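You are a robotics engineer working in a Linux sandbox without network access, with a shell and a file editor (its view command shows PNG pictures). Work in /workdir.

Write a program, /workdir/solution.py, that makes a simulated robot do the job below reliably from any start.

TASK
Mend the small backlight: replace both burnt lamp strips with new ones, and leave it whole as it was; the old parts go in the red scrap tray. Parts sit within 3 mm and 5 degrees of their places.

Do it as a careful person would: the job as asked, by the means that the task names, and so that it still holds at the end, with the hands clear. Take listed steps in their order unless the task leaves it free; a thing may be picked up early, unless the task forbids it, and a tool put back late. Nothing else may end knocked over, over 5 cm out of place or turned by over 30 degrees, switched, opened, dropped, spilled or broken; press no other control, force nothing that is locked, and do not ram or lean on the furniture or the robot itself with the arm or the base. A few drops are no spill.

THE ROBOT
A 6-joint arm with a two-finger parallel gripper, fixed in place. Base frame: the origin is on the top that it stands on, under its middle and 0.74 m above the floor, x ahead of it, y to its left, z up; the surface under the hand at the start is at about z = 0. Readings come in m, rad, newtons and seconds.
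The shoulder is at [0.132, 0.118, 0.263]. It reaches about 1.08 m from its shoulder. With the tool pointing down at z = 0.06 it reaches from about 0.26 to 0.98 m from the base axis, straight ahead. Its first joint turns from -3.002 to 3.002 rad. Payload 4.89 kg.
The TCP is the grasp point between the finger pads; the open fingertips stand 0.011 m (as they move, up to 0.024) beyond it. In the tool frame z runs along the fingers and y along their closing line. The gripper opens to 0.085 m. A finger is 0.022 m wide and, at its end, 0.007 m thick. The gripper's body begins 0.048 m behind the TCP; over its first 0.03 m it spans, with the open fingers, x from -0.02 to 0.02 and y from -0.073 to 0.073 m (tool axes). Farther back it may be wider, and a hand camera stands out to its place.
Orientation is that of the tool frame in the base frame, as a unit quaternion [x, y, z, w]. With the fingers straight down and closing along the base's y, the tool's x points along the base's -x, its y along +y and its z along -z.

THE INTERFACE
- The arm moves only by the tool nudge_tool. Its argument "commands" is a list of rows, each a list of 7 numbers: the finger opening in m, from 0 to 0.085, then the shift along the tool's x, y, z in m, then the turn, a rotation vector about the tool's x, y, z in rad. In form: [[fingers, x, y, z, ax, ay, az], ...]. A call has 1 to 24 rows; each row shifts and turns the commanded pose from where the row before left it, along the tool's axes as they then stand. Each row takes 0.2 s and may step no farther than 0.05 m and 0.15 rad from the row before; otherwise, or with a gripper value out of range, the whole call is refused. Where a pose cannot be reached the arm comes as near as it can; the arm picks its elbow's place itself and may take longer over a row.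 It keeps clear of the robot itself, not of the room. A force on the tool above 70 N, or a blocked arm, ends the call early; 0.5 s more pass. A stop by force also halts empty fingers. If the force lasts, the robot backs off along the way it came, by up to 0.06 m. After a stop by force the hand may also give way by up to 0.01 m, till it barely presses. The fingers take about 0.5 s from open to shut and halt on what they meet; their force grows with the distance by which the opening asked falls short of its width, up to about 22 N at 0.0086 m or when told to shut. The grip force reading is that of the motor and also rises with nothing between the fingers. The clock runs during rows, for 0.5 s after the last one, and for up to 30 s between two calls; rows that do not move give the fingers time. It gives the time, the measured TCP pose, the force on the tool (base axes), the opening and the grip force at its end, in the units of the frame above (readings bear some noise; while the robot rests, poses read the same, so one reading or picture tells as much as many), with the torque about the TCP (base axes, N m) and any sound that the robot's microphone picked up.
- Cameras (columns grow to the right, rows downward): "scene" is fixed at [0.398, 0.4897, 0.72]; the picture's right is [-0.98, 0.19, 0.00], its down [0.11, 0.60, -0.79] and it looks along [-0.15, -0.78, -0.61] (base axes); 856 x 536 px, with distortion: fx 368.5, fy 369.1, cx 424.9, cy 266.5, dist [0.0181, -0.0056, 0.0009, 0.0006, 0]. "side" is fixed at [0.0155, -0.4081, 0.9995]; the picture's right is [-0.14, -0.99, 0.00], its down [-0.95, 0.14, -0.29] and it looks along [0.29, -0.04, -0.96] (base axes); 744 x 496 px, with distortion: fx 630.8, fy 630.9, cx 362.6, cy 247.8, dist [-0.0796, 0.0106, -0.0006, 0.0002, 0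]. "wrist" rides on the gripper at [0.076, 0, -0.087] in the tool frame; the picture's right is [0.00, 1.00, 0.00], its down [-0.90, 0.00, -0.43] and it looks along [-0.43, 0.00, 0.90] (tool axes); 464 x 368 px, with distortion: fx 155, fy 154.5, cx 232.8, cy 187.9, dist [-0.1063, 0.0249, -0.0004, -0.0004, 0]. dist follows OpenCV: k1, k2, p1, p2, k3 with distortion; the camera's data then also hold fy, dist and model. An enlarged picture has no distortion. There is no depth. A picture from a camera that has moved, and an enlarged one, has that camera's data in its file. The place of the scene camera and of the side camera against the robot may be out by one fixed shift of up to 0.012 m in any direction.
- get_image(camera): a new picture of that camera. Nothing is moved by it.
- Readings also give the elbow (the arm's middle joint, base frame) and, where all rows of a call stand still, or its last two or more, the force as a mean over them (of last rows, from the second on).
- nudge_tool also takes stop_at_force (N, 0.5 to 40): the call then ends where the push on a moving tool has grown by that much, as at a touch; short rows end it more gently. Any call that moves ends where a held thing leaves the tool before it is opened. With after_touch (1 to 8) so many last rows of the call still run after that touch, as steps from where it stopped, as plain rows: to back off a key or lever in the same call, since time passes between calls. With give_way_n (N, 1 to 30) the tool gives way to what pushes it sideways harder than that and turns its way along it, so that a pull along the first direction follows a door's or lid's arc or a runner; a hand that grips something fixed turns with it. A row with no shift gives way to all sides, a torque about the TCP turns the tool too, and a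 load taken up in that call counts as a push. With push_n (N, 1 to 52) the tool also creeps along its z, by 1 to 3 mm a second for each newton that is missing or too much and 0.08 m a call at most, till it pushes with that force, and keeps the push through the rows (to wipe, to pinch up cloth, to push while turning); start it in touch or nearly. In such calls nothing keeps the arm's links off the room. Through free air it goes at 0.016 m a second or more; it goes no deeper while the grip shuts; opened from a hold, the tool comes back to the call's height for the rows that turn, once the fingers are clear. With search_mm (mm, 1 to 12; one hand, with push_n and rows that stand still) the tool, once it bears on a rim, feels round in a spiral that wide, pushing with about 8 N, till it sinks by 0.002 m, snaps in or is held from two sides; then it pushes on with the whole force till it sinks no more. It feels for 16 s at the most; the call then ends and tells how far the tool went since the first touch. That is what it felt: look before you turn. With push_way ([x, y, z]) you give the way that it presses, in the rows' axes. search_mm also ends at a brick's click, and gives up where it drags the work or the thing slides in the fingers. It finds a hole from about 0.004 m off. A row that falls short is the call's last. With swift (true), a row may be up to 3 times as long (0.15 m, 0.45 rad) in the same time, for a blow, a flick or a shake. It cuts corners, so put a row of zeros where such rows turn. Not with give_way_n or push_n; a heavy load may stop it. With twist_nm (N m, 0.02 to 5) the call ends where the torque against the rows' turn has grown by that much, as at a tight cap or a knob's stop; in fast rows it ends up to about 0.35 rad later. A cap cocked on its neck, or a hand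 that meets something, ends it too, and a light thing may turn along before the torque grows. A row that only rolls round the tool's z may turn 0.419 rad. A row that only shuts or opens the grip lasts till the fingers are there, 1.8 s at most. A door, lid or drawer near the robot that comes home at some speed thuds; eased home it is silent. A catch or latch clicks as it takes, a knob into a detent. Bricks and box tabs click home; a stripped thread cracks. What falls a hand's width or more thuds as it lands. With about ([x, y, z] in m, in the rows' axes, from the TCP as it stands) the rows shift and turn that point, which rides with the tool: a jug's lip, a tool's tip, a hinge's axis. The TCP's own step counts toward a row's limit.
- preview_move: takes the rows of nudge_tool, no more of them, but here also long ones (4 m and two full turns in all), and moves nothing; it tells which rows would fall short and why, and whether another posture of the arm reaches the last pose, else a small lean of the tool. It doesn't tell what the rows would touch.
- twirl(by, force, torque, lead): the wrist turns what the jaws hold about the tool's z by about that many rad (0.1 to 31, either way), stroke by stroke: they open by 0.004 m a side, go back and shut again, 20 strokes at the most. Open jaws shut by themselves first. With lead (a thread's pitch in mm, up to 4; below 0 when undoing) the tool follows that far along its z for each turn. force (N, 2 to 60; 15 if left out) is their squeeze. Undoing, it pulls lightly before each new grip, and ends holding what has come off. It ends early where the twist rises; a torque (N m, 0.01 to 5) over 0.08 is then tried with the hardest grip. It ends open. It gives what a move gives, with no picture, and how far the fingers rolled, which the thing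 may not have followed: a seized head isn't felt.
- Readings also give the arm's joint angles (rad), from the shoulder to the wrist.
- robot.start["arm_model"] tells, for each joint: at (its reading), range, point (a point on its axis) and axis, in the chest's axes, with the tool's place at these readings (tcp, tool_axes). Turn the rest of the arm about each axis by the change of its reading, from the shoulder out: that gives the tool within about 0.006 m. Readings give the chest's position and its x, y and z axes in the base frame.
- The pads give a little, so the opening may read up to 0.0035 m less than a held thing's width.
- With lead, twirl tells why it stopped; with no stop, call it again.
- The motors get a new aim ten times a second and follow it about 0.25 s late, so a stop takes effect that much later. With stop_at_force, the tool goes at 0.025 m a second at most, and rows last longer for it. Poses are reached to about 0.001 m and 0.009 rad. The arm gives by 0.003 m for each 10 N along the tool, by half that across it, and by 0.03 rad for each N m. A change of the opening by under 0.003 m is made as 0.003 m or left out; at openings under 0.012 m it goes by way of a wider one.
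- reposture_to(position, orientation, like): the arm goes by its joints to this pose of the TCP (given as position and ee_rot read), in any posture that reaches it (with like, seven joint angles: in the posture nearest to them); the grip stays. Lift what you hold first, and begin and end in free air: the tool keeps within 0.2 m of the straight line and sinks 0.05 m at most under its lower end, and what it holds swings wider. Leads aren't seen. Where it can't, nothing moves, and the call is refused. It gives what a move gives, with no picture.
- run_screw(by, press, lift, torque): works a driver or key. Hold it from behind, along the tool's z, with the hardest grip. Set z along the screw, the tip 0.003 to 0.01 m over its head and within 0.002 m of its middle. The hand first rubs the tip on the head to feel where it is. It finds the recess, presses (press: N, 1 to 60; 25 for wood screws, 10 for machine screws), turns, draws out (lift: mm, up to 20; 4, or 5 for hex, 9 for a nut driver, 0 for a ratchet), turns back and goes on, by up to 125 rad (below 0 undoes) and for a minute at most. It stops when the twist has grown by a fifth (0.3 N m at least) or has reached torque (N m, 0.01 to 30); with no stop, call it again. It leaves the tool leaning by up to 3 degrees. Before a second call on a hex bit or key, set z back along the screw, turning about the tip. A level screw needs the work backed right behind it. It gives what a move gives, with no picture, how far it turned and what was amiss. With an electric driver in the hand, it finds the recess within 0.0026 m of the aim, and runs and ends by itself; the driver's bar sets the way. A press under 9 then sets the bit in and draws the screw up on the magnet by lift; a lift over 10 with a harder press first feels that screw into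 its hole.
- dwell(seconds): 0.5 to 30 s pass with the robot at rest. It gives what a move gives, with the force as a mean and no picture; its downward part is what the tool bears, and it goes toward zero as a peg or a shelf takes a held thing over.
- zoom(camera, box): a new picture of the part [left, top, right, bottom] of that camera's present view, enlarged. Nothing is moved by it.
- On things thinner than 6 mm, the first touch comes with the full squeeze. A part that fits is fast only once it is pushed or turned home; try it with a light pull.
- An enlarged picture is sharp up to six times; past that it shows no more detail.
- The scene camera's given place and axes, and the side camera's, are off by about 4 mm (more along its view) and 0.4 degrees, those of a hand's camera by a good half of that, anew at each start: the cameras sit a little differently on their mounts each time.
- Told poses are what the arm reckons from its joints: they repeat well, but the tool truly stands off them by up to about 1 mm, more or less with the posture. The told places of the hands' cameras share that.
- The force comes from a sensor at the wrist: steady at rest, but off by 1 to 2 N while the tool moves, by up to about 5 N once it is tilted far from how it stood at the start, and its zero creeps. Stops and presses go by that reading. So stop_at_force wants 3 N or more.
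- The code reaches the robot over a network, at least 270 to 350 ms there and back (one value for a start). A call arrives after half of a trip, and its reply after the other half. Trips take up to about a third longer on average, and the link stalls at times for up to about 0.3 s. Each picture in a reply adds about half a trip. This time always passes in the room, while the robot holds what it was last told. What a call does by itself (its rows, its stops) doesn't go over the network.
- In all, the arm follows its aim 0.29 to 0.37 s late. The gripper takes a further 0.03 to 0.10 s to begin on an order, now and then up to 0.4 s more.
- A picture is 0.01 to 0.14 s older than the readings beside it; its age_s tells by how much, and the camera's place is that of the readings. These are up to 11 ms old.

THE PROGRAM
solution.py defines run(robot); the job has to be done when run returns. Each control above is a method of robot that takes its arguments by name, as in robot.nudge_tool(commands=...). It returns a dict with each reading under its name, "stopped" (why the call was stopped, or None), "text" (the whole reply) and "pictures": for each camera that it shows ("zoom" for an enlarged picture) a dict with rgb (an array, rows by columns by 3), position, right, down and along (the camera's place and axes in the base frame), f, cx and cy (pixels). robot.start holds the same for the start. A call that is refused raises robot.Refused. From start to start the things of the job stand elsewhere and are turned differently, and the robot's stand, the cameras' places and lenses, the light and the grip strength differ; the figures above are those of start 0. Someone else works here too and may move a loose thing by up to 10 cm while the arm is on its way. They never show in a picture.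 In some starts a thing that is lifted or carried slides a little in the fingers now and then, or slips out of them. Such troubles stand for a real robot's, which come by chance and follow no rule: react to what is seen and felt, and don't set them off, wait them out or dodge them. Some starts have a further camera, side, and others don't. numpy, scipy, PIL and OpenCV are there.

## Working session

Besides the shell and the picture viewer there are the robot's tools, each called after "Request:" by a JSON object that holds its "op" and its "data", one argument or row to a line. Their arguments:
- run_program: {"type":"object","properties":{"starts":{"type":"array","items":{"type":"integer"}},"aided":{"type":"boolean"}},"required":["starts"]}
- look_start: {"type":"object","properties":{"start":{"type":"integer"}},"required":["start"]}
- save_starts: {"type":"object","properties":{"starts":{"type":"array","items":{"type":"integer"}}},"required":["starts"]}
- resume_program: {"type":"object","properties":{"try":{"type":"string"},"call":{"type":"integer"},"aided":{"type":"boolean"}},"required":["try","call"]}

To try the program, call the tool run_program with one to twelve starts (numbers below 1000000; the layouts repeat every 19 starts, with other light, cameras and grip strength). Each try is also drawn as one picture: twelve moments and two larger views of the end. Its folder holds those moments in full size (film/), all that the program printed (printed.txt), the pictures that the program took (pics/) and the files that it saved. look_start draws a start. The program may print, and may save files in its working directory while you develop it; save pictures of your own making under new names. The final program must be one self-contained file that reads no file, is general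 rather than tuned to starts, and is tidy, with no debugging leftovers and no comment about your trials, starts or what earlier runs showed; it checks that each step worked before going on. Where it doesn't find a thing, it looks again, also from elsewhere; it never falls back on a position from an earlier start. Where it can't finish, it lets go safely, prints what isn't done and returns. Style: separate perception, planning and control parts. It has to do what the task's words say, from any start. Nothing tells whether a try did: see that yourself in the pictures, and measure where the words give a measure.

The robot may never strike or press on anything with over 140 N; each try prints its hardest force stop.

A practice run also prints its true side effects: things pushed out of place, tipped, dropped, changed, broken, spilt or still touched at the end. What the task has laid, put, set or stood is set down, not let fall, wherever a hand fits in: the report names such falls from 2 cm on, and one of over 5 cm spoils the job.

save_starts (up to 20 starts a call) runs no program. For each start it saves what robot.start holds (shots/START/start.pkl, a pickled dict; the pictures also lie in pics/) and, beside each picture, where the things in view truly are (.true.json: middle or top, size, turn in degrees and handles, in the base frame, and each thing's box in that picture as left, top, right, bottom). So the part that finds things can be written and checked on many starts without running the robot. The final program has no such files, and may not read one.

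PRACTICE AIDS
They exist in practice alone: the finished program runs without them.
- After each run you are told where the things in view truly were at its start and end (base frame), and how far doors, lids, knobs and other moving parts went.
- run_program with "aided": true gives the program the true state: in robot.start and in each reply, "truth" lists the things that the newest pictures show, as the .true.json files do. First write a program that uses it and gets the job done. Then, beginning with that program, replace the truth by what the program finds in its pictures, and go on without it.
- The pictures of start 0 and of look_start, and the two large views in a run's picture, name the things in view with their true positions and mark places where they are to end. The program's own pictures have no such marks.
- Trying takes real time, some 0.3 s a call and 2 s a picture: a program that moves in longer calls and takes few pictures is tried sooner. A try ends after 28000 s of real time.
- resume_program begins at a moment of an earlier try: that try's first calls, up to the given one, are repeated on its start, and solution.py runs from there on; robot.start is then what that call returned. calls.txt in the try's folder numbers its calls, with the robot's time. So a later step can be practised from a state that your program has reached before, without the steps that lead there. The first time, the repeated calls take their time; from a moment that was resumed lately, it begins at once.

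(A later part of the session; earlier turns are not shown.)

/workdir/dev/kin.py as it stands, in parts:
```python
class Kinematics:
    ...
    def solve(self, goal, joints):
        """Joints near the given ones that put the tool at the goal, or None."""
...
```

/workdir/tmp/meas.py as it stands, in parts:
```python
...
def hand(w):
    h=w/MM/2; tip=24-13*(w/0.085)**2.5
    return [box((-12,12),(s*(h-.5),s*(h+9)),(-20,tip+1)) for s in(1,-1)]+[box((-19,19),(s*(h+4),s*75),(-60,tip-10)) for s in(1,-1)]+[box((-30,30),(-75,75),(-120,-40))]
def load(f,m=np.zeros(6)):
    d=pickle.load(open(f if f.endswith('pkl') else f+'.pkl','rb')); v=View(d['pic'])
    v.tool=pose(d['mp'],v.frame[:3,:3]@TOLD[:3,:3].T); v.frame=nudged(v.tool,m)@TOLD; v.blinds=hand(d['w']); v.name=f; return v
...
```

```bash
cd /workdir; mkdir -p src; cat > src/a_geometry.py <<'EOF'
"""Mend the small backlight: swap both burnt lamp strips for new ones.

For each burnt strip the robot parks its spacer peg in the wooden block, lays
the strip in the scrap tray, plugs a new strip in and pushes the peg home again.

The file has six parts: geometry, the parts, perception, planning, control and
the job. Lengths are in metres unless a text says mm, angles are in radians and
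poses are 4 x 4 matrices.
"""
import copy
import functools
import itertools
from dataclasses import dataclass, field

import cv2
import numpy as np
from scipy import ndimage
from scipy.spatial import ConvexHull
from scipy.spatial.transform import Rotation

# ======================================================================
# Geometry
# ======================================================================

MM = 0.001
DEG = np.pi / 180
X, Y, Z = np.eye(3)


class Trouble(Exception):
    """A step did not work out as it should."""


def unit(v):
    v = np.asarray(v, float)
    return v / np.maximum(np.linalg.norm(v, axis=-1, keepdims=True), 1e-12)


def turn(vector):
    return cv2.Rodrigues(np.asarray(vector, float))[0]


def rotvec(matrix):
    return Rotation.from_matrix(matrix[:3, :3]).as_rotvec()


def pose(position=(0, 0, 0), rotation=None):
    out = np.eye(4)
    out[:3, 3] = position
    if rotation is not None:
        out[:3, :3] = rotation
    return out


def offset(x=0.0, y=0.0, z=0.0):
    """A shift given in mm."""
    return pose(np.array([x, y, z]) * MM)


def spin(axis, angle):
    return pose(rotation=turn(np.asarray(axis, float) * angle))


def inverse(frame):
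    return pose(-frame[:3, :3].T @ frame[:3, 3], frame[:3, :3].T)


def carry(frame, points):
    """Points given in a frame, as seen from outside that frame."""
    return np.asarray(points, float) @ frame[:3, :3].T + frame[:3, 3]


def shifted(frame, step):
    return pose(frame[:3, 3] + step, frame[:3, :3])


def nudged(frame, change):
    """The frame moved by three shifts and three turns along its own axes."""
    return frame @ pose(change[:3], turn(change[3:6]))


def departure(reference, frame):
    """The three shifts and three turns that take the reference to the frame."""
    change = inverse(reference) @ frame
    return np.r_[change[:3, 3], rotvec(change)]


def gap(first, second):
    """Distance and angle between two poses."""
    return tuple(np.linalg.norm(departure(first, second).reshape(2, 3), axis=1))


def angle_between(a, b):
    return np.arccos(np.clip(unit(a) @ unit(b), -1, 1))


def swing(a, b):
    """Rotation vector of the shortest turn that takes direction a to b."""
    return unit(np.cross(a, b)) * angle_between(a, b)


def wrapped(angle):
    return (angle + np.pi) % (2 * np.pi) - np.pi


def heading(angle):
    return np.array([np.cos(angle), np.sin(angle), 0.0])


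def frame_from(position, x_axis, z_axis):
    z = unit(z_axis)
    x = unit(x_axis - (x_axis @ z) * z)
    return pose(position, np.column_stack([x, np.cross(z, x), z]))


def lattice(*axes):
    """All points with the given coordinates, one array axis for each of them."""
    return np.stack(np.meshgrid(*axes, indexing="ij"), axis=-1).astype(float)


class Solid:
    """A convex body: its bounding planes and points spread along its edges."""

    def __init__(self, corners, colour=None, spacing=4 * MM):
        self.corners, self.colour, self.spacing = np.asarray(corners, float), colour, spacing
        hull = ConvexHull(self.corners)
        self.planes = np.unique(hull.equations.round(6), axis=0)
        edges = []
        for face, neighbours in enumerate(hull.neighbors if colour else []):
            for skip, other in enumerate(neighbours):
                normals = hull.equations[[face, other], :3]
                if other < face or normals[0] @ normals[1] > 0.9999:
                    continue
                a, b = self.corners[np.delete(hull.simplices[face], skip)]
                length = np.linalg.norm(b - a)
                count = int(np.ceil(length / spacing)) if length > 0.35 * MM else 0
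                edges += [np.r_[a + (i + 0.5) / count * (b - a), unit(b - a), normals.ravel(), length / count]
                          for i in range(count)]
        self.edges = np.array(edges).reshape(-1, 13)

    def placed(self, frame):
        moved, rotation = copy.copy(self), frame[:3, :3]
        normals = self.planes[:, :3] @ rotation.T
        directions = (self.edges[:, 3:12].reshape(-1, 3) @ rotation.T).reshape(-1, 9)
        moved.corners = carry(frame, self.corners)
        moved.planes = np.column_stack([normals, self.planes[:, 3] - normals @ frame[:3, 3]])
        moved.edges = np.hstack([carry(frame, self.edges[:, :3]), directions, self.edges[:, 12:]])
        return moved

    def crossing(self, origins, ends):
        """How far along each line from origin to end it enters the body; inf for a miss."""
        outside = origins @ self.planes[:, :3].T + self.planes[:, 3]
        rate = (ends - origins) @ self.planes[:, :3].T
        rate = np.where(np.abs(rate) < 1e-12, 1e-12, rate)
        enter = np.where(rate < 0, -outside / rate, -np.inf).max(axis=-1)
        leave = np.where(rate > 0, -outside / rate, np.inf).min(axis=-1)
        return np.where((enter < leave) & (leave > 0), enter, np.inf)

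    def top(self, spots):
        """The height of the body's top over each spot on the ground; -inf beside it."""
        return 1 - self.crossing(spots + Z, spots)

    def clearance(self, points):
        """A lower bound on each point's distance from the body; below zero inside."""
        return (points @ self.planes[:, :3].T + self.planes[:, 3]).max(axis=-1)

    def skin(self):
        """Points spread over the body's surface."""
        bounds = zip(self.corners.min(axis=0), self.corners.max(axis=0))
        points = lattice(*[np.linspace(a, b, int(np.ceil((b - a) / self.spacing)) + 1) for a, b in bounds])
        depth = -self.clearance(points)
        return np.vstack([self.corners, points[(depth > -0.1 * MM) & (depth < 0.7 * self.spacing)]])


def box(xs, ys, zs, colour=None, bevel=0.0, spacing=4):
    """A cuboid between the given bounds, its edges bevelled if asked; all in mm."""
    corners = lattice(xs, ys, zs).reshape(-1, 3)
    inward = np.sign(corners.mean(axis=0) - corners) * bevel
    return Solid(np.vstack([corners + inward * keep for keep in 1 - np.eye(3)]) * MM, colour, spacing * MM)


def lathed(x, rings, colour=None, sides=12, oval=1.0, spacing=2):
    """A round body about an upright axis at x; rings are (radius, height), all in mm."""
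    angles = np.arange(sides) * 2 * np.pi / sides
    stretch = np.sqrt(2 * np.pi / sides / np.sin(2 * np.pi / sides))
    return Solid(np.array([[x + r * stretch * oval * np.cos(a), r * stretch * np.sin(a), z]
                           for r, z in rings for a in angles]) * MM, colour, spacing * MM)


class Shape:
    """A thing's form and looks, as convex bodies; those without a colour only hide others."""

    def __init__(self, solids):
        self.solids = list(solids)
        self.edges = np.vstack([s.edges for s in solids])
        self.owner = np.concatenate([np.full(len(s.edges), i) for i, s in enumerate(solids)])
        self.colours = np.array([str(s.colour) for s in solids])
        self.corners = np.vstack([s.corners for s in solids])
        self.middles = np.array([s.corners.mean(axis=0) for s in solids])
        self.radii = np.array([np.linalg.norm(s.corners - m, axis=1).max() for s, m in zip(solids, self.middles)])

    def placed(self, frame):
        return [solid.placed(frame) for solid in self.solids]

    @functools.cached_property
    def skin(self):
        return np.vstack([solid.skin() for solid in self.solids])

    def crossings(self, eye, ends):
        """For each body and each line from the eye, how far along the line it enters."""
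        towards = self.middles - eye
        misses = (towards ** 2).sum(axis=1)[:, None] - (towards @ unit(ends - eye).T) ** 2
        near = misses < self.radii[:, None] ** 2
        depth = np.full(near.shape, np.inf)
        for index in np.flatnonzero(near.any(axis=1)):
            depth[index, near[index]] = self.solids[index].crossing(eye, ends[near[index]])
        return depth

    def outline(self, eye, in_sight):
        """Points of the visible outlines, with outward normals, lengths and owners."""
        points, tangents, first, second = (self.edges[:, i:i + 3] for i in range(0, 12, 3))
        rays = unit(points - eye)
        rim = np.flatnonzero(((first * rays).sum(axis=1) < 0) != ((second * rays).sum(axis=1) < 0))
        rim = rim[in_sight(points[rim])]
        points, owner = points[rim], self.owner[rim]
        normals = np.cross(tangents[rim], rays[rim])
        lengths = self.edges[rim, 12] * np.linalg.norm(normals, axis=1)
        normals = unit(normals) * np.sign((normals * (first + second)[rim]).sum(axis=1))[:, None]
        depth = self.crossings(eye, points + 0.4 * MM * normals)
        depth[owner, np.arange(len(owner))] = np.inf
        nearest, behind = depth.min(axis=0), self.colours[depth.argmin(axis=0)]
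        hidden = (nearest - 1) * np.linalg.norm(points - eye, axis=1) < -1.2 * MM
        keep = ~hidden & (np.isinf(nearest) | (behind != self.colours[owner]))
        return points[keep], normals[keep], lengths[keep], owner[keep]
EOF
cat > src/b_parts.py <<'EOF'


# ======================================================================
# The parts
#
# The job board's frame has x along the row of strips towards the tray and y
# along the strips, away from the pegs. A strip's frame lies on top of its
# circuit board, with x towards its hole; a peg's lies at its shoulder.
# ======================================================================

PAD_TIP = 23.8 * MM
PAD_HALF_WIDTH = 11 * MM
FULLY_OPEN = 0.085
WRIST_LENGTH = 0.242
HOLE_X = 56
LENS_XS = (-79, -31, 31, 79)
SLOT_XS = (-150, -50, 50, 150)
PAN_FLOOR = 14
TRAY_FLOOR = 12
PIN_LENGTH = 8 * MM

STRIP_SEATS = [offset(x, 0, 23) @ spin(Z, -90 * DEG) for x in SLOT_XS]
PEG_SEATS = [seat @ offset(HOLE_X) for seat in STRIP_SEATS]
BLOCK_PLACE = offset(-300, -111)
BLOCK_HOLES = [offset(x, 0, 20) for x in (30, -30)]
TRAY_PLACE = offset(305)
SPARES_PLACE = offset(-330, 35, 15)


@functools.lru_cache(maxsize=None)
def hand_shape(opening_mm):
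    """The hand in the tool's frame: two pads, their links, the body and the camera."""
    half, tip = opening_mm / 2, PAD_TIP / MM - 13.2 * (opening_mm / 85) ** 2.7
    pads = [box((-11, 11), (s * half, s * (half + 7.5)), (tip - 38, tip), spacing=2.5) for s in (1, -1)]
    links = [box((-x, x), (s * inner, s * outer), (tip - top, tip - bottom), spacing=6) for s in (1, -1)
             for x, inner, outer, bottom, top in [(9, half + 7, half + 16, 11, 40), (17, half + 6, half + 30, 30, 60),
                                                  (22, 0.6 * half, 76, 52, 105)]]
    body = [box((-22, 22), (-45, 45), (-80, -46), spacing=8), box((-66, -30), (-24, 24), (-135, -72), spacing=8),
            lathed(0, [(48, -300), (48, -76)], spacing=12), box((58, 112), (-24, 24), (-125, -72), spacing=8)]
    return Shape(pads + links + body)


@dataclass(frozen=True, eq=False)
class Grip:
    """A way to hold a thing: the tool's pose in its frame, and what the pads cover."""
    tool: np.ndarray
    width: float
    cover: float
    firm: bool


def pinches(across, width, length, heights, firm=False, avoid=None):
    """Grips on two faces that lie width apart along the axis across; sizes in mm."""
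    along = np.cross(across, Z)
    face = lattice(np.linspace(-length / 2, length / 2, 9), np.linspace(*heights, 9)).reshape(-1, 2) * MM
    face = face[:, :1] * along + face[:, 1:] * Z
    sweep = box((-12, 12), (-width / 2 - 11, width / 2 + 11), (PAD_TIP / MM - 38, PAD_TIP / MM + 0.9))
    grips = []
    for angle, way in itertools.product(np.arange(-180, 180, 15) * DEG, (1, -1)):
        facing = turn(across * angle) @ frame_from(np.zeros(3), way * along, -Z)[:3, :3]
        for depth, side in itertools.product((0, 1.5, 3, 4.4, 6), (0, -3, 3, -6, 6)):
            tool = pose(face.mean(axis=0) + facing @ [side * MM, 0, depth * MM - PAD_TIP], facing)
            local = carry(inverse(tool), face)
            cover = np.mean((np.abs(local[:, 0]) < PAD_HALF_WIDTH) & (local[:, 2] < PAD_TIP))
            if cover > 0.3 and (avoid is None or sweep.clearance(carry(inverse(tool), avoid)).min() > 0):
                grips.append(Grip(tool, width * MM, cover - 0.02 * abs(side), firm and abs(angle) < 46 * DEG))
    return grips


def strip_grips():
    """By the connector's sides, by its ends, or by the blade under it."""
    board = lattice([0], np.linspace(-9, 9, 19), [-1.6, 0]).reshape(-1, 3) * MM
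    return (pinches(Y, 18, 22, (0, 12), firm=True) + pinches(X, 22, 18, (0, 12), avoid=board)
            + pinches(X, 3.2, 9.6, (-8, -2), avoid=board))


def strip_shape(burnt):
    solids = [box((-93, 93), (-9, 9), (-1.6, 0), "yellow" if burnt else "white"),
              box((-11, 11), (-9, 9), (0, 12), "dark" if burnt else "white", bevel=0.6),
              box((-1.6, 1.6), (-4.8, 4.8), (-8, -1.6), "yellow", bevel=0.5, spacing=2),
              lathed(HOLE_X, [(2.8, -1.65), (2.8, 0.05)], "dark")]
    for x in LENS_XS:
        solids += [lathed(x, [(7.5, 0), (7.5, 2.6), (5.2, 5.2)], None if burnt else "white"),
                   lathed(x, [(8.3, 0), (8.3, 0.2)], "dark", oval=1.6) if burnt
                   else lathed(x, [(1.6, 5.2), (1.6, 5.4)], "yellow", sides=8)]
    return Shape(solids)


def pan_shape():
    solids = [box((-210, 210), (-120, 120), (8, PAN_FLOOR)), box((-180, 180), (-9, 9), (14.5, 15), "green", spacing=6)]
    for s in (1, -1):
        solids += [box((s * 207, s * 215), (-125, 125), (8, 26)), box((-215, 215), (s * 117, s * 125), (8, 26))]
    for x in SLOT_XS:
        solids += [box((x - 11, x + 11), (-11, 11), (PAN_FLOOR, 21.4), "black", spacing=2),
                   lathed(0, [(2.7, 21.4), (2.7, 21.5)], "dark").placed(offset(x, -HOLE_X))]
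        for s in (1, -1):
            solids += [box((x - 7, x + 7), (s * 11, s * 91), (PAN_FLOOR, 21.4)),
                       box((x + s * 10, x + s * 14), (76, 88), (PAN_FLOOR, 27))]
    return Shape(solids)


def tray_shape():
    walls = [box((s * 52, s * 57.5), (-122.5, 122.5), (8, 33), "red") for s in (1, -1)]
    walls += [box((-57.5, 57.5), (s * 117, s * 122.5), (8, 33), "red") for s in (1, -1)]
    return Shape([box((-57.5, 57.5), (-122.5, 122.5), (8, TRAY_FLOOR), "red")] + walls)


@dataclass(frozen=True, eq=False)
class Kind:
    """A sort of thing: its shape, the colour that gives it away and the ways to hold it."""
    name: str
    shape: Shape
    cue: str = None
    grips: list = field(default_factory=list)


NEW_STRIP = Kind("new strip", strip_shape(burnt=False), "white", strip_grips())
BURNT_STRIP = Kind("burnt strip", strip_shape(burnt=True), "yellow", NEW_STRIP.grips)
PEG = Kind("peg", Shape([lathed(0, [(6.45, 0), (6.45, 12.5)], "blue", sides=16),
                         lathed(0, [(4, 12.5), (1.1, 22)], "blue"),
                         lathed(0, [(1.4, -8), (2.3, -7), (2.3, 0)], "blue")]),
           "blue", pinches(Y, 13, 1, (0, 12.5), firm=True))
PAN = Kind("backlight", pan_shape())
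TRAY = Kind("scrap tray", tray_shape())
BLOCK = Kind("peg block", Shape([box((-55, 55), (-15, 15), (8, 20), "yellow")]
                                + [lathed(0, [(3, 0), (3, 0.1)], "black").placed(hole) for hole in BLOCK_HOLES]))

JOB_BOARD = box((-360, 370), (-135, 135), (0, 8))
RAILS = [box((x - 6, x + 6), ys, (8, 18)) for x in (-270, -330) for ys in ((-65, 22), (27.5, 115))]
LEAFLET_AND_WALLS = [Solid(np.array([[x, y, z] for x in (-300, 340) for y, z in
                                     ((150, 0), (300, 280), (450, 280), (450, 0))]) * MM),
                     box((-900, 700), (375, 450), (0, 900)), box((600, 700), (-700, 450), (0, 900))]

# Rough looks from above, as bodies with red, green and blue, lowest first.
TRAY_LOOKS = [(box((-66, 66), (-131, 131), (0, 8)), (58, 58, 62)), (TRAY.shape.solids[0], (140, 30, 28))]
PAN_LOOKS = ([(box((-220, 220), (-130, 130), (0, 8)), (48, 47, 48)), (box((-207, 207), (-117, 117), (0, 8)), (120, 122, 118)),
              (PAN.shape.solids[1], (30, 85, 55))]
             + [(NEW_STRIP.shape.solids[0].placed(seat), (170, 155, 125)) for seat in STRIP_SEATS]
             + [(PEG.shape.solids[0].placed(seat), (25, 70, 140)) for seat in PEG_SEATS])
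BLOCK_LOOKS = [(box((-60, 65), (-22, 30), (0, 8)), (58, 58, 62)), (BLOCK.shape.solids[0], (185, 140, 90))]
BOARD_LOOKS = ([(JOB_BOARD, (58, 58, 62))] + PAN_LOOKS + [(rail, (150, 130, 100)) for rail in RAILS]
               + [(solid.placed(TRAY_PLACE), rgb) for solid, rgb in TRAY_LOOKS[1:]]
               + [(solid.placed(BLOCK_PLACE), rgb) for solid, rgb in BLOCK_LOOKS[1:]])
EOF
cat > src/c_see.py <<'EOF'


# ======================================================================
# Perception
# ======================================================================

COLOURS = {
    "white": lambda r, g, b: np.minimum(np.minimum(r, g), b),
    "dark": lambda r, g, b: -g,
    "black": lambda r, g, b: -(r + g) / 2,
    "yellow": lambda r, g, b: g - b,
    "blue": lambda r, g, b: b - (3 * r + g) / 4,
    "red": lambda r, g, b: r - (g + b) / 2,
    "green": lambda r, g, b: g - (3 * r + b) / 4,
}


def levels(rgb):
    """Red, green and blue on a scale that the light's strength only shifts."""
    return np.moveaxis(np.log(np.asarray(rgb, np.float32) + 30), -1, 0)


class View:
    """One picture and the camera that took it; a hand's camera also knows what blocks its sight."""

    def __init__(self, picture):
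        self.levels = levels(cv2.GaussianBlur(np.asarray(picture["rgb"], np.float32), (0, 0), 0.7))
        axes = np.column_stack([picture["right"], picture["down"], picture["along"]])
        self.frame = pose(picture["position"], Rotation.from_matrix(axes).as_matrix())
        self.focal = np.array([picture["f"], picture.get("fy", picture["f"])])
        self.centre = np.array([picture["cx"], picture["cy"]])
        self.lens = np.asarray(picture.get("dist", np.zeros(5)))
        self.size = np.array(self.levels.shape[:0:-1])
        self.tool, self.blinds, self.maps = None, None, {}

    def project(self, points):
        """Pixels of points in the base frame; far outside for those out of sight."""
        local = carry(inverse(self.frame), points)
        flat = local[..., :2] / np.maximum(local[..., 2:], 1e-3)
        square = np.minimum((flat ** 2).sum(axis=-1, keepdims=True), 4.0)
        return flat * (1 + self.lens[0] * square + self.lens[1] * square ** 2) * self.focal + self.centre

    def at_height(self, point, height):
        """Where the line of sight through a point meets another height."""
        eye = self.frame[:3, 3]
        return eye + (point - eye) * (height - eye[2]) / (point[2] - eye[2])

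    def sees(self, points, border=3):
        """Which points lie in the picture and are not hidden by the hand."""
        pixels = self.project(points)
        seen = np.all((pixels > border) & (pixels < self.size - 1 - border), axis=-1)
        if self.blinds:
            to_tool = inverse(self.tool)
            depths = self.blinds.crossings(carry(to_tool, self.frame[:3, 3]), carry(to_tool, points[seen]))
            seen[seen] = depths.min(axis=0) > 1
        return seen

    def sample(self, colour, points):
        """How strongly the picture has a colour at points of the base frame."""
        if colour not in self.maps:
            self.maps[colour] = COLOURS[colour](*self.levels)
        pixels = self.project(points)
        return ndimage.map_coordinates(self.maps[colour], [pixels[..., 1], pixels[..., 0]], order=1, mode="nearest")


class Overhead:
    """A view redrawn as seen from straight above a square on a level plane."""

    def __init__(self, view, centre, reach, step):
        self.view, self.centre, self.step = view, centre, step
        self.count = int(reach / step)
        steps = np.arange(-self.count, self.count + 1) * step
        self.points = centre + lattice(steps, steps, [0])[:, :, 0]
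        self.seen = view.sees(self.points)

    def layer(self, colour):
        return self.view.sample(colour, self.points)

    def turned(self, image, angle):
        """The image with its first axis along the given heading."""
        matrix = cv2.getRotationMatrix2D((self.count, self.count), -angle / DEG, 1)
        return cv2.warpAffine(image.astype(np.float32), matrix, image.shape[:2])

    def frame_at(self, cell, angle):
        """The pose of a cell in an image that was turned by the angle."""
        return pose(self.centre) @ spin(Z, angle) @ pose(np.r_[np.asarray(cell) - self.count, 0] * self.step)


def match_looks(looks, view, centre, reach, angles, step):
    """Score and pose of the best match for a fixture's rough looks within reach of a point."""
    colours, weights = ("dark", "red", "yellow"), np.float32([1, 1.5, 1.5])
    low, high = looks[0][0].corners.min(axis=0), looks[0][0].corners.max(axis=0)
    spots = lattice(*[np.arange(low[i], high[i], step) for i in (0, 1)], [0])[:, :, 0]
    rgb = np.zeros(spots.shape)
    for solid, shade in looks:
        rgb[solid.top(spots) > 0] = shade
    pattern = cv2.GaussianBlur(np.dstack([COLOURS[c](*levels(rgb)) for c in colours]) * weights, (0, 0), 0.9)
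    above = Overhead(view, np.r_[centre[:2], 18 * MM], reach + np.linalg.norm(high - low) / 2, step)
    if not above.seen.any():
        return 0.0, None
    image = np.dstack([above.layer(c) for c in colours]) * weights
    image = cv2.GaussianBlur((image - image[above.seen].mean(axis=0)) * above.seen[..., None], (0, 0), 0.7)
    image += np.random.default_rng(0).normal(0, 0.03, image.shape)
    best = (0.0, None)
    for angle in angles:
        scores = cv2.matchTemplate(above.turned(image, angle), pattern, cv2.TM_CCOEFF_NORMED)
        cell = np.unravel_index(scores.argmax(), scores.shape)
        if best[0] < scores[cell] < 1:
            best = (scores[cell], above.frame_at(cell, angle) @ pose([-low[0], -low[1], -18 * MM]))
    return best


@dataclass
class Edges:
    """Where a picture shows a shape's outline, against where it was expected."""
    points: np.ndarray
    normals: np.ndarray
    lengths: np.ndarray
    owner: np.ndarray
    offsets: np.ndarray
    strength: np.ndarray
    pixel: np.ndarray

    def weights(self, reach):
        noise = np.hypot(0.5 * self.pixel, 0.1 * MM)
        return (np.clip(self.strength / 0.08 - 0.4, 0, 1) * self.lengths / (4 * MM) / noise ** 2
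                / (1 + (self.offsets / np.maximum(0.3 * reach, noise)) ** 2) ** 2)

    def matched(self):
        return (self.strength > 0.04) & (np.abs(self.offsets) < np.maximum(self.pixel, 0.5 * MM))


def find_edges(shape, frame, view, reach):
    """Search across the expected outline for the step in colour that belongs to it."""
    eye = carry(inverse(frame), view.frame[:3, 3])
    points, normals, lengths, owner = shape.outline(eye, lambda local: view.sees(carry(frame, local)))
    pixel = carry(inverse(view.frame) @ frame, points)[:, 2] / view.focal[0]
    stride = np.maximum(0.6 * pixel, reach / 12)
    steps = np.arange(-14, 15)
    lines = carry(frame, points[:, None] + (stride[:, None] * steps)[..., None] * normals[:, None])
    values = np.zeros(lines.shape[:2])
    for colour in set(shape.colours[owner]):
        chosen = shape.colours[owner] == colour
        values[chosen] = view.sample(colour, lines[chosen])
    drop = (values[:, :-4] + values[:, 1:-3] - values[:, 3:-1] - values[:, 4:]) / 2
    spread = np.maximum(0.6 * reach, 1.5 * pixel) / stride
    peak = np.zeros(drop.shape, bool)
    peak[:, 1:-1] = (drop[:, 1:-1] >= drop[:, :-2]) & (drop[:, 1:-1] > drop[:, 2:])
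    merit = np.where(peak, np.sqrt(np.maximum(drop, 0)), 0) * np.exp(-0.5 * (steps[2:-2] / spread[:, None]) ** 2)
    rows, best = np.arange(len(points)), np.clip(merit.argmax(axis=1), 1, drop.shape[1] - 2)
    before, top, after = (drop[rows, best + i] for i in (-1, 0, 1))
    fraction = np.clip(0.5 * (after - before) / np.maximum(2 * top - before - after, 1e-6), -0.5, 0.5)
    return Edges(points, normals, lengths, owner, (steps[2:-2][best] + fraction) * stride,
                 np.where(merit[rows, best] > 0.005, top, 0), pixel)


def levers(points, normals):
    """How a small shift and turn of a frame moves its points along their normals."""
    return np.hstack([normals, np.cross(points, normals)])


def fit_shape(shape, guess, views, doubt, reaches=(4, 3, 2, 1.5, 1, 0.7, 0.7)):
    """The pose near a guess at which a shape's outline meets the pictures' edges.

    doubt gives how far the guess may be out, as three shifts and three turns in
    its own axes; reaches are the search widths of the rounds, in mm.
    """
    frame, prior = guess, np.diag(1 / np.square(doubt))
    for reach in np.array(reaches) * MM:
        normal, right = prior.copy(), -prior @ departure(guess, frame)
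        for view in views:
            edges = find_edges(shape, frame, view, reach)
            rows = levers(edges.points, edges.normals)
            weighted = rows.T * edges.weights(reach) * EDGE_TRUST
            normal += weighted @ rows
            right += weighted @ edges.offsets
        frame = nudged(frame, np.linalg.solve(normal, right))
    return frame


EDGE_TRUST = 0.15


def likeness(shape, frame, views):
    """From 0 to 1: how much of the outline the pictures bear out, small marks counting for more."""
    found = [find_edges(shape, frame, view, 0.7 * MM) for view in views]
    colours = np.concatenate([shape.colours[edges.owner] for edges in found])
    lengths = np.concatenate([edges.lengths for edges in found])
    matched = np.concatenate([edges.matched() for edges in found])
    score, weight = 0.0, np.sqrt(0.5 * MM)
    for colour in set(colours):
        length = lengths[colours == colour].sum()
        score += lengths[(colours == colour) & matched].sum() / np.sqrt(length)
        weight += np.sqrt(length)
    return score / weight


def best_fit(shape, guesses, views, doubt, reaches=(7, 5, 3, 2)):
    """Likeness and pose of the guess that fits best."""
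    rough = [fit_shape(shape, guess, views, doubt, reaches) for guess in guesses]
    rough.sort(key=lambda frame: -likeness(shape, frame, views))
    fine = [fit_shape(shape, frame, views, doubt, (2, 1.5, 1, 0.7, 0.7)) for frame in rough[:5]]
    return max(((likeness(shape, frame, views), frame) for frame in fine), key=lambda pair: pair[0])


def calibrate(shape, guess, views, mount):
    """The backlight's pose and the hand camera's true mount, from views of the one by the other."""
    frame, slip = guess, np.zeros(6)
    prior = np.diag(1 / np.square([0.05, 0.05, 0.5 * MM, 0.003, 0.003, 0.1] + [3 * MM] * 3 + [0.005] * 3))
    for reach in np.array([7, 5, 4, 3, 2, 1.5, 1, 0.7, 0.7]) * MM:
        normal, right = prior.copy(), -prior @ np.r_[departure(guess, frame), slip]
        for view in views:
            view.frame = nudged(view.tool, slip) @ mount
            edges, in_tool = find_edges(shape, frame, view, reach), inverse(view.tool) @ frame
            rows = np.hstack([levers(edges.points, edges.normals),
                              -levers(carry(in_tool, edges.points), edges.normals @ in_tool[:3, :3].T)])
            weighted = rows.T * edges.weights(reach) * EDGE_TRUST / 5
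            normal += weighted @ rows
            right += weighted @ edges.offsets
        change = np.linalg.solve(normal, right)
        frame, slip = nudged(frame, change[:6]), slip + change[6:]
    return frame, nudged(np.eye(4), slip) @ mount
EOF
cat > tmp/t_board.py <<'EOF'
import pickle,time,json,sys
t=time.time()
exec(''.join(open(f'/workdir/src/{n}.py').read() for n in ['a_geometry','b_parts','c_see']))
print('import',time.time()-t,len(NEW_STRIP.grips),len(PEG.grips),len(hand_shape(26).skin))
np.set_printoptions(precision=3,suppress=True,linewidth=200)
for i in range(38):
    s=pickle.load(open(f'shots/{i}/start.pkl','rb'))
    tr=[t for c in s['pictures'] for t in json.load(open(f'shots/{i}/pics/000_{c}.true.json'))['things'] if t['name']=='scrap tray'][0]
    B=pose([*tr['top'][:2],0])@spin(Z,tr['yaw']*DEG)@offset(-305)
    out=[];t=time.time()
    for c in s['pictures']:
        v=View(s['pictures'][c]); sc,F=match_looks(BOARD_LOOKS,v,np.array([0.25,0,0]),0.7,np.arange(0,360,4)*DEG,0.008)
        d,a=gap(B,F); out.append(f'{c} {sc:.2f} {d*1e3:4.0f} {a/DEG:3.0f}')
    T=pose(s['position'],Rotation.from_quat(s['ee_rot']).as_matrix()); m=inverse(T)@View(s['pictures']['wrist']).frame
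    print(i,' | '.join(out),f'{time.time()-t:.1f}s',m[:3,3]*1e3,m[:3,2])
EOF
python3 tmp/t_board.py
```

```text
import 0.7333800792694092 1368 1200 4016
0 scene 0.86   18   2 | wrist 0.40  856 166 | side 0.91   10   2 3.2s [ 76.1  -0.2 -87.2] [-0.431 -0.001  0.902]
1 scene 0.88    6   2 | wrist 0.73   14   2 | side 0.81   16   2 3.1s [ 75.6  -0.9 -87. ] [-0.432  0.001  0.902]
2 scene 0.86    3   2 | wrist 0.74   11   2 | side 0.89    7   2 3.0s [ 76.4    -0.475 -87.299] [-0.43   0.001  0.903]
3 scene 0.88    5   1 | wrist 0.87    9   1 | side 0.89    5   1 3.2s [ 76.4  -0.9 -87.1] [-0.43   0.001  0.903]
4 scene 0.84    8   4 | wrist 0.42  508 100 | side 0.85    7   0 3.1s [ 76.5  -0.6 -87.2] [-0.431  0.001  0.902]
5 scene 0.85    5   2 | wrist 0.69    3   2 | side 0.82    5   2 3.1s [ 75.697  -1.351 -87.   ] [-0.43   0.001  0.903]
6 scene 0.83   34   2 | wrist 0.87   10   2 | side 0.77    3   2 2.9s [ 76.402  -0.747 -87.2  ] [-0.429  0.001  0.903]
7 scene 0.82   13   2 | wrist 0.89    9   2 | side 0.87    6   2 2.9s [ 75.5  -0.8 -87.2] [-0.43   0.001  0.903]
8 scene 0.85    7   0 | wrist 0.76    4   0 | side 0.88    4   0 2.8s [ 75.5  -1.  -87.1] [-0.431 -0.     0.902]
9 scene 0.86    5   2 | wrist 0.83   11   2 | side 0.84    3   2 3.0s [ 74.8  -0.8 -87.3] [-0.43   0.001  0.903]
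10 scene 0.88   10   2 | wrist 0.40  842  90 | side 0.89    7   2 3.1s [ 76.    0.9 -87.2] [-0.431  0.001  0.902]
11 scene 0.89    7   2 | wrist 0.71    7   2 | side 0.88    1   2 2.9s [ 76.1  -0.5 -87.1] [-0.429 -0.001  0.903]
12 scene 0.86    3   2 | wrist 0.77    9   2 | side 0.87    5   2 3.1s [ 74.5    -0.151 -86.9  ] [-0.43   0.001  0.903]
13 scene 0.88    7   2 | wrist 0.87   10   2 | side 0.84    7   2 3.2s [ 75.076  -0.95  -86.95 ] [-0.431 -0.002  0.902]
14 scene 0.84   29   4 | wrist 0.64    4   0 | side 0.76    4   0 3.0s [ 75.3  -0.8 -86.8] [-0.429 -0.001  0.903]
15 scene 0.88    7   2 | wrist 0.40  449 106 | side 0.90   10   2 3.1s [ 75.3  -0.5 -86.9] [-0.43  -0.001  0.903]
16 scene 0.87    5   2 | wrist 0.73    5   2 | side 0.87    1   2 3.2s [ 76.1  -0.7 -87.1] [-0.431  0.     0.902]
17 scene 0.84   15   2 | wrist 0.53    7   2 | side 0.89    7   2 2.9s [ 75.    0.7 -86.8] [-0.432  0.     0.902]
18 scene 0.89   10   2 | wrist 0.85    1   2 | side 0.89    7   2 2.9s [ 74.824  -0.675 -87.251] [-0.429  0.     0.903]
19 scene 0.84   21   2 | wrist 0.46    1   2 | side 0.75    7   2 3.0s [ 75.    0.5 -87.1] [-0.429 -0.001  0.903]
20 scene 0.85    6   2 | wrist 0.86    7   2 | side 0.88    4   2 2.8s [ 76.    0.8 -87.2] [-0.43   0.001  0.903]
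21 scene 0.83   26   2 | wrist 0.71    9   2 | side 0.88    7   2 2.8s [ 75.4     0.949 -87.297] [-0.431 -0.003  0.902]
22 scene 0.84    3   1 | wrist 0.82    9   3 | side 0.89    5   1 2.9s [ 75.401   0.449 -87.2  ] [-0.43   0.002  0.903]
23 scene 0.85    7   0 | wrist 0.53    4   0 | side 0.90    7   0 2.8s [ 76.6   0.8 -87.3] [-0.43   0.     0.903]
24 scene 0.89    5   2 | wrist 0.45    9   2 | side 0.89    3   2 2.8s [ 76.1  -0.6 -87.2] [-0.43   0.001  0.903]
25 scene 0.84    3   2 | wrist 0.88   10   2 | side 0.88    7   2 2.8s [ 74.8   0.4 -87. ] [-0.43  -0.001  0.903]
26 scene 0.81   17   2 | wrist 0.87    6   2 | side 0.86    8   2 2.7s [ 75.002  -0.824 -87.198] [-0.429  0.001  0.903]
27 scene 0.81   11   0 | wrist 0.46  456 180 | side 0.57  382  56 2.9s [ 74.8  -0.6 -87.1] [-0.43  -0.     0.903]
28 scene 0.83   34   2 | wrist 0.39  863  86 | side 0.89    3   2 3.0s [ 75.1   0.2 -87.2] [-0.43  -0.     0.903]
29 scene 0.78   11   2 | wrist 0.86    7   2 | side 0.75   10   2 3.0s [ 76.199   0.352 -87.1  ] [-0.429  0.     0.903]
30 scene 0.82   26   2 | wrist 0.84    7   2 | side 0.88    7   2 3.0s [ 75.    0.3 -87. ] [-0.428  0.     0.904]
31 scene 0.90   10   2 | wrist 0.83    9   2 | side 0.89    3   2 3.1s [ 75.4   0.4 -87. ] [-0.43  -0.     0.903]
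32 scene 0.63  517 122 | wrist 0.79   11   2 | side 0.85    1   2 3.1s [ 76.3    -0.774 -86.999] [-0.429  0.     0.903]
33 scene 0.67    4   0 | wrist 0.67  610 176 | side 0.90    4   0 3.1s [ 75.6   0.9 -87.1] [-0.429  0.     0.903]
34 scene 0.88    7   2 | wrist 0.87   10   2 | side 0.81    1   2 3.0s [ 75.5   0.7 -87.2] [-0.43   0.     0.903]
35 scene 0.80   19   2 | wrist 0.88    7   2 | side 0.87    3   2 3.0s [ 75.2  -0.6 -87.1] [-0.43  -0.     0.903]
36 scene 0.84   26   2 | wrist 0.73    1   2 | side 0.89   10   2 3.1s [ 75.9  -1.  -87.1] [-0.431  0.     0.902]
37 scene 0.82   34   2 | wrist 0.88    3   2 | side 0.86    7   2 3.1s [ 76.1   0.8 -87.1] [-0.429 -0.001  0.903]
```

```bash
cd /workdir; ls; ls src dev tmp runs; cat src/a_geometry.py
```

```text
dev
pics
runs
shots
solution.py
src
start0
tmp
dev:
e1.py
e2.py
e3.py
e4.py
e5.py
e6.py
e7.py
kin.py
lib0.py
lib1.py
p0_base.py
see.py
solid.py

runs:
002_start18
004_start18
005_start1
005_start18
005_start6
006_start1
007_start18
008_start18
009_start18
010_start18
011_start16
011_start18
011_start2

src:
a_geometry.py
b_parts.py
c_see.py

tmp:
all_scene.png
all_side.png
ba.py
lg.sh
ls.py
m.png
meas.pkl
meas.py
meas2.pkl
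meas2.py
meas3.py
mont.py
ortho.py
t_board.py
tri.py
"""Mend the small backlight: swap both burnt lamp strips for new ones.

For each burnt strip the robot parks its spacer peg in the wooden block, lays
the strip in the scrap tray, plugs a new strip in and pushes the peg home again.

The file has six parts: geometry, the parts, perception, planning, control and
the job. Lengths are in metres unless a text says mm, angles are in radians and
poses are 4 x 4 matrices.
"""
import copy
import functools
import itertools
from dataclasses import dataclass, field

import cv2
import numpy as np
from scipy import ndimage
from scipy.spatial import ConvexHull
from scipy.spatial.transform import Rotation

# ======================================================================
# Geometry
# ======================================================================

MM = 0.001
DEG = np.pi / 180
X, Y, Z = np.eye(3)


class Trouble(Exception):
    """A step did not work out as it should."""


def unit(v):
    v = np.asarray(v, float)
    return v / np.maximum(np.linalg.norm(v, axis=-1, keepdims=True), 1e-12)


def turn(vector):
    return cv2.Rodrigues(np.asarray(vector, float))[0]


def rotvec(matrix):
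    return Rotation.from_matrix(matrix[:3, :3]).as_rotvec()


def pose(position=(0, 0, 0), rotation=None):
    out = np.eye(4)
    out[:3, 3] = position
    if rotation is not None:
        out[:3, :3] = rotation
    return out


def offset(x=0.0, y=0.0, z=0.0):
    """A shift given in mm."""
    return pose(np.array([x, y, z]) * MM)


def spin(axis, angle):
    return pose(rotation=turn(np.asarray(axis, float) * angle))


def inverse(frame):
    return pose(-frame[:3, :3].T @ frame[:3, 3], frame[:3, :3].T)


def carry(frame, points):
    """Points given in a frame, as seen from outside that frame."""
    return np.asarray(points, float) @ frame[:3, :3].T + frame[:3, 3]


def shifted(frame, step):
    return pose(frame[:3, 3] + step, frame[:3, :3])


def nudged(frame, change):
    """The frame moved by three shifts and three turns along its own axes."""
    return frame @ pose(change[:3], turn(change[3:6]))


def departure(reference, frame):
    """The three shifts and three turns that take the reference to the frame."""
    change = inverse(reference) @ frame
    return np.r_[change[:3, 3], rotvec(change)]


def gap(first, second):
    """Distance and angle between two poses."""
    return tuple(np.linalg.norm(departure(first, second).reshape(2, 3), axis=1))


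def angle_between(a, b):
    return np.arccos(np.clip(unit(a) @ unit(b), -1, 1))


def swing(a, b):
    """Rotation vector of the shortest turn that takes direction a to b."""
    return unit(np.cross(a, b)) * angle_between(a, b)


def wrapped(angle):
    return (angle + np.pi) % (2 * np.pi) - np.pi


def heading(angle):
    return np.array([np.cos(angle), np.sin(angle), 0.0])


def frame_from(position, x_axis, z_axis):
    z = unit(z_axis)
    x = unit(x_axis - (x_axis @ z) * z)
    return pose(position, np.column_stack([x, np.cross(z, x), z]))


def lattice(*axes):
    """All points with the given coordinates, one array axis for each of them."""
    return np.stack(np.meshgrid(*axes, indexing="ij"), axis=-1).astype(float)


class Solid:
    """A convex body: its bounding planes and points spread along its edges."""

    def __init__(self, corners, colour=None, spacing=4 * MM):
        self.corners, self.colour, self.spacing = np.asarray(corners, float), colour, spacing
        hull = ConvexHull(self.corners)
        self.planes = np.unique(hull.equations.round(6), axis=0)
        edges = []
        for face, neighbours in enumerate(hull.neighbors if colour else []):
            for skip, other in enumerate(neighbours):
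                normals = hull.equations[[face, other], :3]
                if other < face or normals[0] @ normals[1] > 0.9999:
                    continue
                a, b = self.corners[np.delete(hull.simplices[face], skip)]
                length = np.linalg.norm(b - a)
                count = int(np.ceil(length / spacing)) if length > 0.35 * MM else 0
                edges += [np.r_[a + (i + 0.5) / count * (b - a), unit(b - a), normals.ravel(), length / count]
                          for i in range(count)]
        self.edges = np.array(edges).reshape(-1, 13)

    def placed(self, frame):
        moved, rotation = copy.copy(self), frame[:3, :3]
        normals = self.planes[:, :3] @ rotation.T
        directions = (self.edges[:, 3:12].reshape(-1, 3) @ rotation.T).reshape(-1, 9)
        moved.corners = carry(frame, self.corners)
        moved.planes = np.column_stack([normals, self.planes[:, 3] - normals @ frame[:3, 3]])
        moved.edges = np.hstack([carry(frame, self.edges[:, :3]), directions, self.edges[:, 12:]])
        return moved

    def crossing(self, origins, ends):
        """How far along each line from origin to end it enters the body; inf for a miss."""
        outside = origins @ self.planes[:, :3].T + self.planes[:, 3]
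        rate = (ends - origins) @ self.planes[:, :3].T
        rate = np.where(np.abs(rate) < 1e-12, 1e-12, rate)
        enter = np.where(rate < 0, -outside / rate, -np.inf).max(axis=-1)
        leave = np.where(rate > 0, -outside / rate, np.inf).min(axis=-1)
        return np.where((enter < leave) & (leave > 0), enter, np.inf)

    def top(self, spots):
        """The height of the body's top over each spot on the ground; -inf beside it."""
        return 1 - self.crossing(spots + Z, spots)

    def clearance(self, points):
        """A lower bound on each point's distance from the body; below zero inside."""
        return (points @ self.planes[:, :3].T + self.planes[:, 3]).max(axis=-1)

    def skin(self):
        """Points spread over the body's surface."""
        bounds = zip(self.corners.min(axis=0), self.corners.max(axis=0))
        points = lattice(*[np.linspace(a, b, int(np.ceil((b - a) / self.spacing)) + 1) for a, b in bounds])
        depth = -self.clearance(points)
        return np.vstack([self.corners, points[(depth > -0.1 * MM) & (depth < 0.7 * self.spacing)]])


def box(xs, ys, zs, colour=None, bevel=0.0, spacing=4):
    """A cuboid between the given bounds, its edges bevelled if asked; all in mm."""
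    corners = lattice(xs, ys, zs).reshape(-1, 3)
    inward = np.sign(corners.mean(axis=0) - corners) * bevel
    return Solid(np.vstack([corners + inward * keep for keep in 1 - np.eye(3)]) * MM, colour, spacing * MM)


def lathed(x, rings, colour=None, sides=12, oval=1.0, spacing=2):
    """A round body about an upright axis at x; rings are (radius, height), all in mm."""
    angles = np.arange(sides) * 2 * np.pi / sides
    stretch = np.sqrt(2 * np.pi / sides / np.sin(2 * np.pi / sides))
    return Solid(np.array([[x + r * stretch * oval * np.cos(a), r * stretch * np.sin(a), z]
                           for r, z in rings for a in angles]) * MM, colour, spacing * MM)


class Shape:
    """A thing's form and looks, as convex bodies; those without a colour only hide others."""

    def __init__(self, solids):
        self.solids = list(solids)
        self.edges = np.vstack([s.edges for s in solids])
        self.owner = np.concatenate([np.full(len(s.edges), i) for i, s in enumerate(solids)])
        self.colours = np.array([str(s.colour) for s in solids])
        self.corners = np.vstack([s.corners for s in solids])
        self.middles = np.array([s.corners.mean(axis=0) for s in solids])
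        self.radii = np.array([np.linalg.norm(s.corners - m, axis=1).max() for s, m in zip(solids, self.middles)])

    def placed(self, frame):
        return [solid.placed(frame) for solid in self.solids]

    def skin(self):
        return np.vstack([solid.skin() for solid in self.solids])

    def crossings(self, eye, ends):
        """For each body and each line from the eye, how far along the line it enters."""
        towards = self.middles - eye
        misses = (towards ** 2).sum(axis=1)[:, None] - (towards @ unit(ends - eye).T) ** 2
        near = misses < self.radii[:, None] ** 2
        depth = np.full(near.shape, np.inf)
        for index in np.flatnonzero(near.any(axis=1)):
            depth[index, near[index]] = self.solids[index].crossing(eye, ends[near[index]])
        return depth

    def outline(self, eye, in_sight):
        """Points of the visible outlines, with outward normals, lengths and owners."""
        points, tangents, first, second = (self.edges[:, i:i + 3] for i in range(0, 12, 3))
        rays = unit(points - eye)
        rim = np.flatnonzero(((first * rays).sum(axis=1) < 0) != ((second * rays).sum(axis=1) < 0))
        rim = rim[in_sight(points[rim])]
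        points, owner = points[rim], self.owner[rim]
        normals = np.cross(tangents[rim], rays[rim])
        lengths = self.edges[rim, 12] * np.linalg.norm(normals, axis=1)
        normals = unit(normals) * np.sign((normals * (first + second)[rim]).sum(axis=1))[:, None]
        depth = self.crossings(eye, points + 0.4 * MM * normals)
        depth[owner, np.arange(len(owner))] = np.inf
        nearest, behind = depth.min(axis=0), self.colours[depth.argmin(axis=0)]
        hidden = (nearest - 1) * np.linalg.norm(points - eye, axis=1) < -1.2 * MM
        keep = ~hidden & (np.isinf(nearest) | (behind != self.colours[owner]))
        return points[keep], normals[keep], lengths[keep], owner[keep]
```

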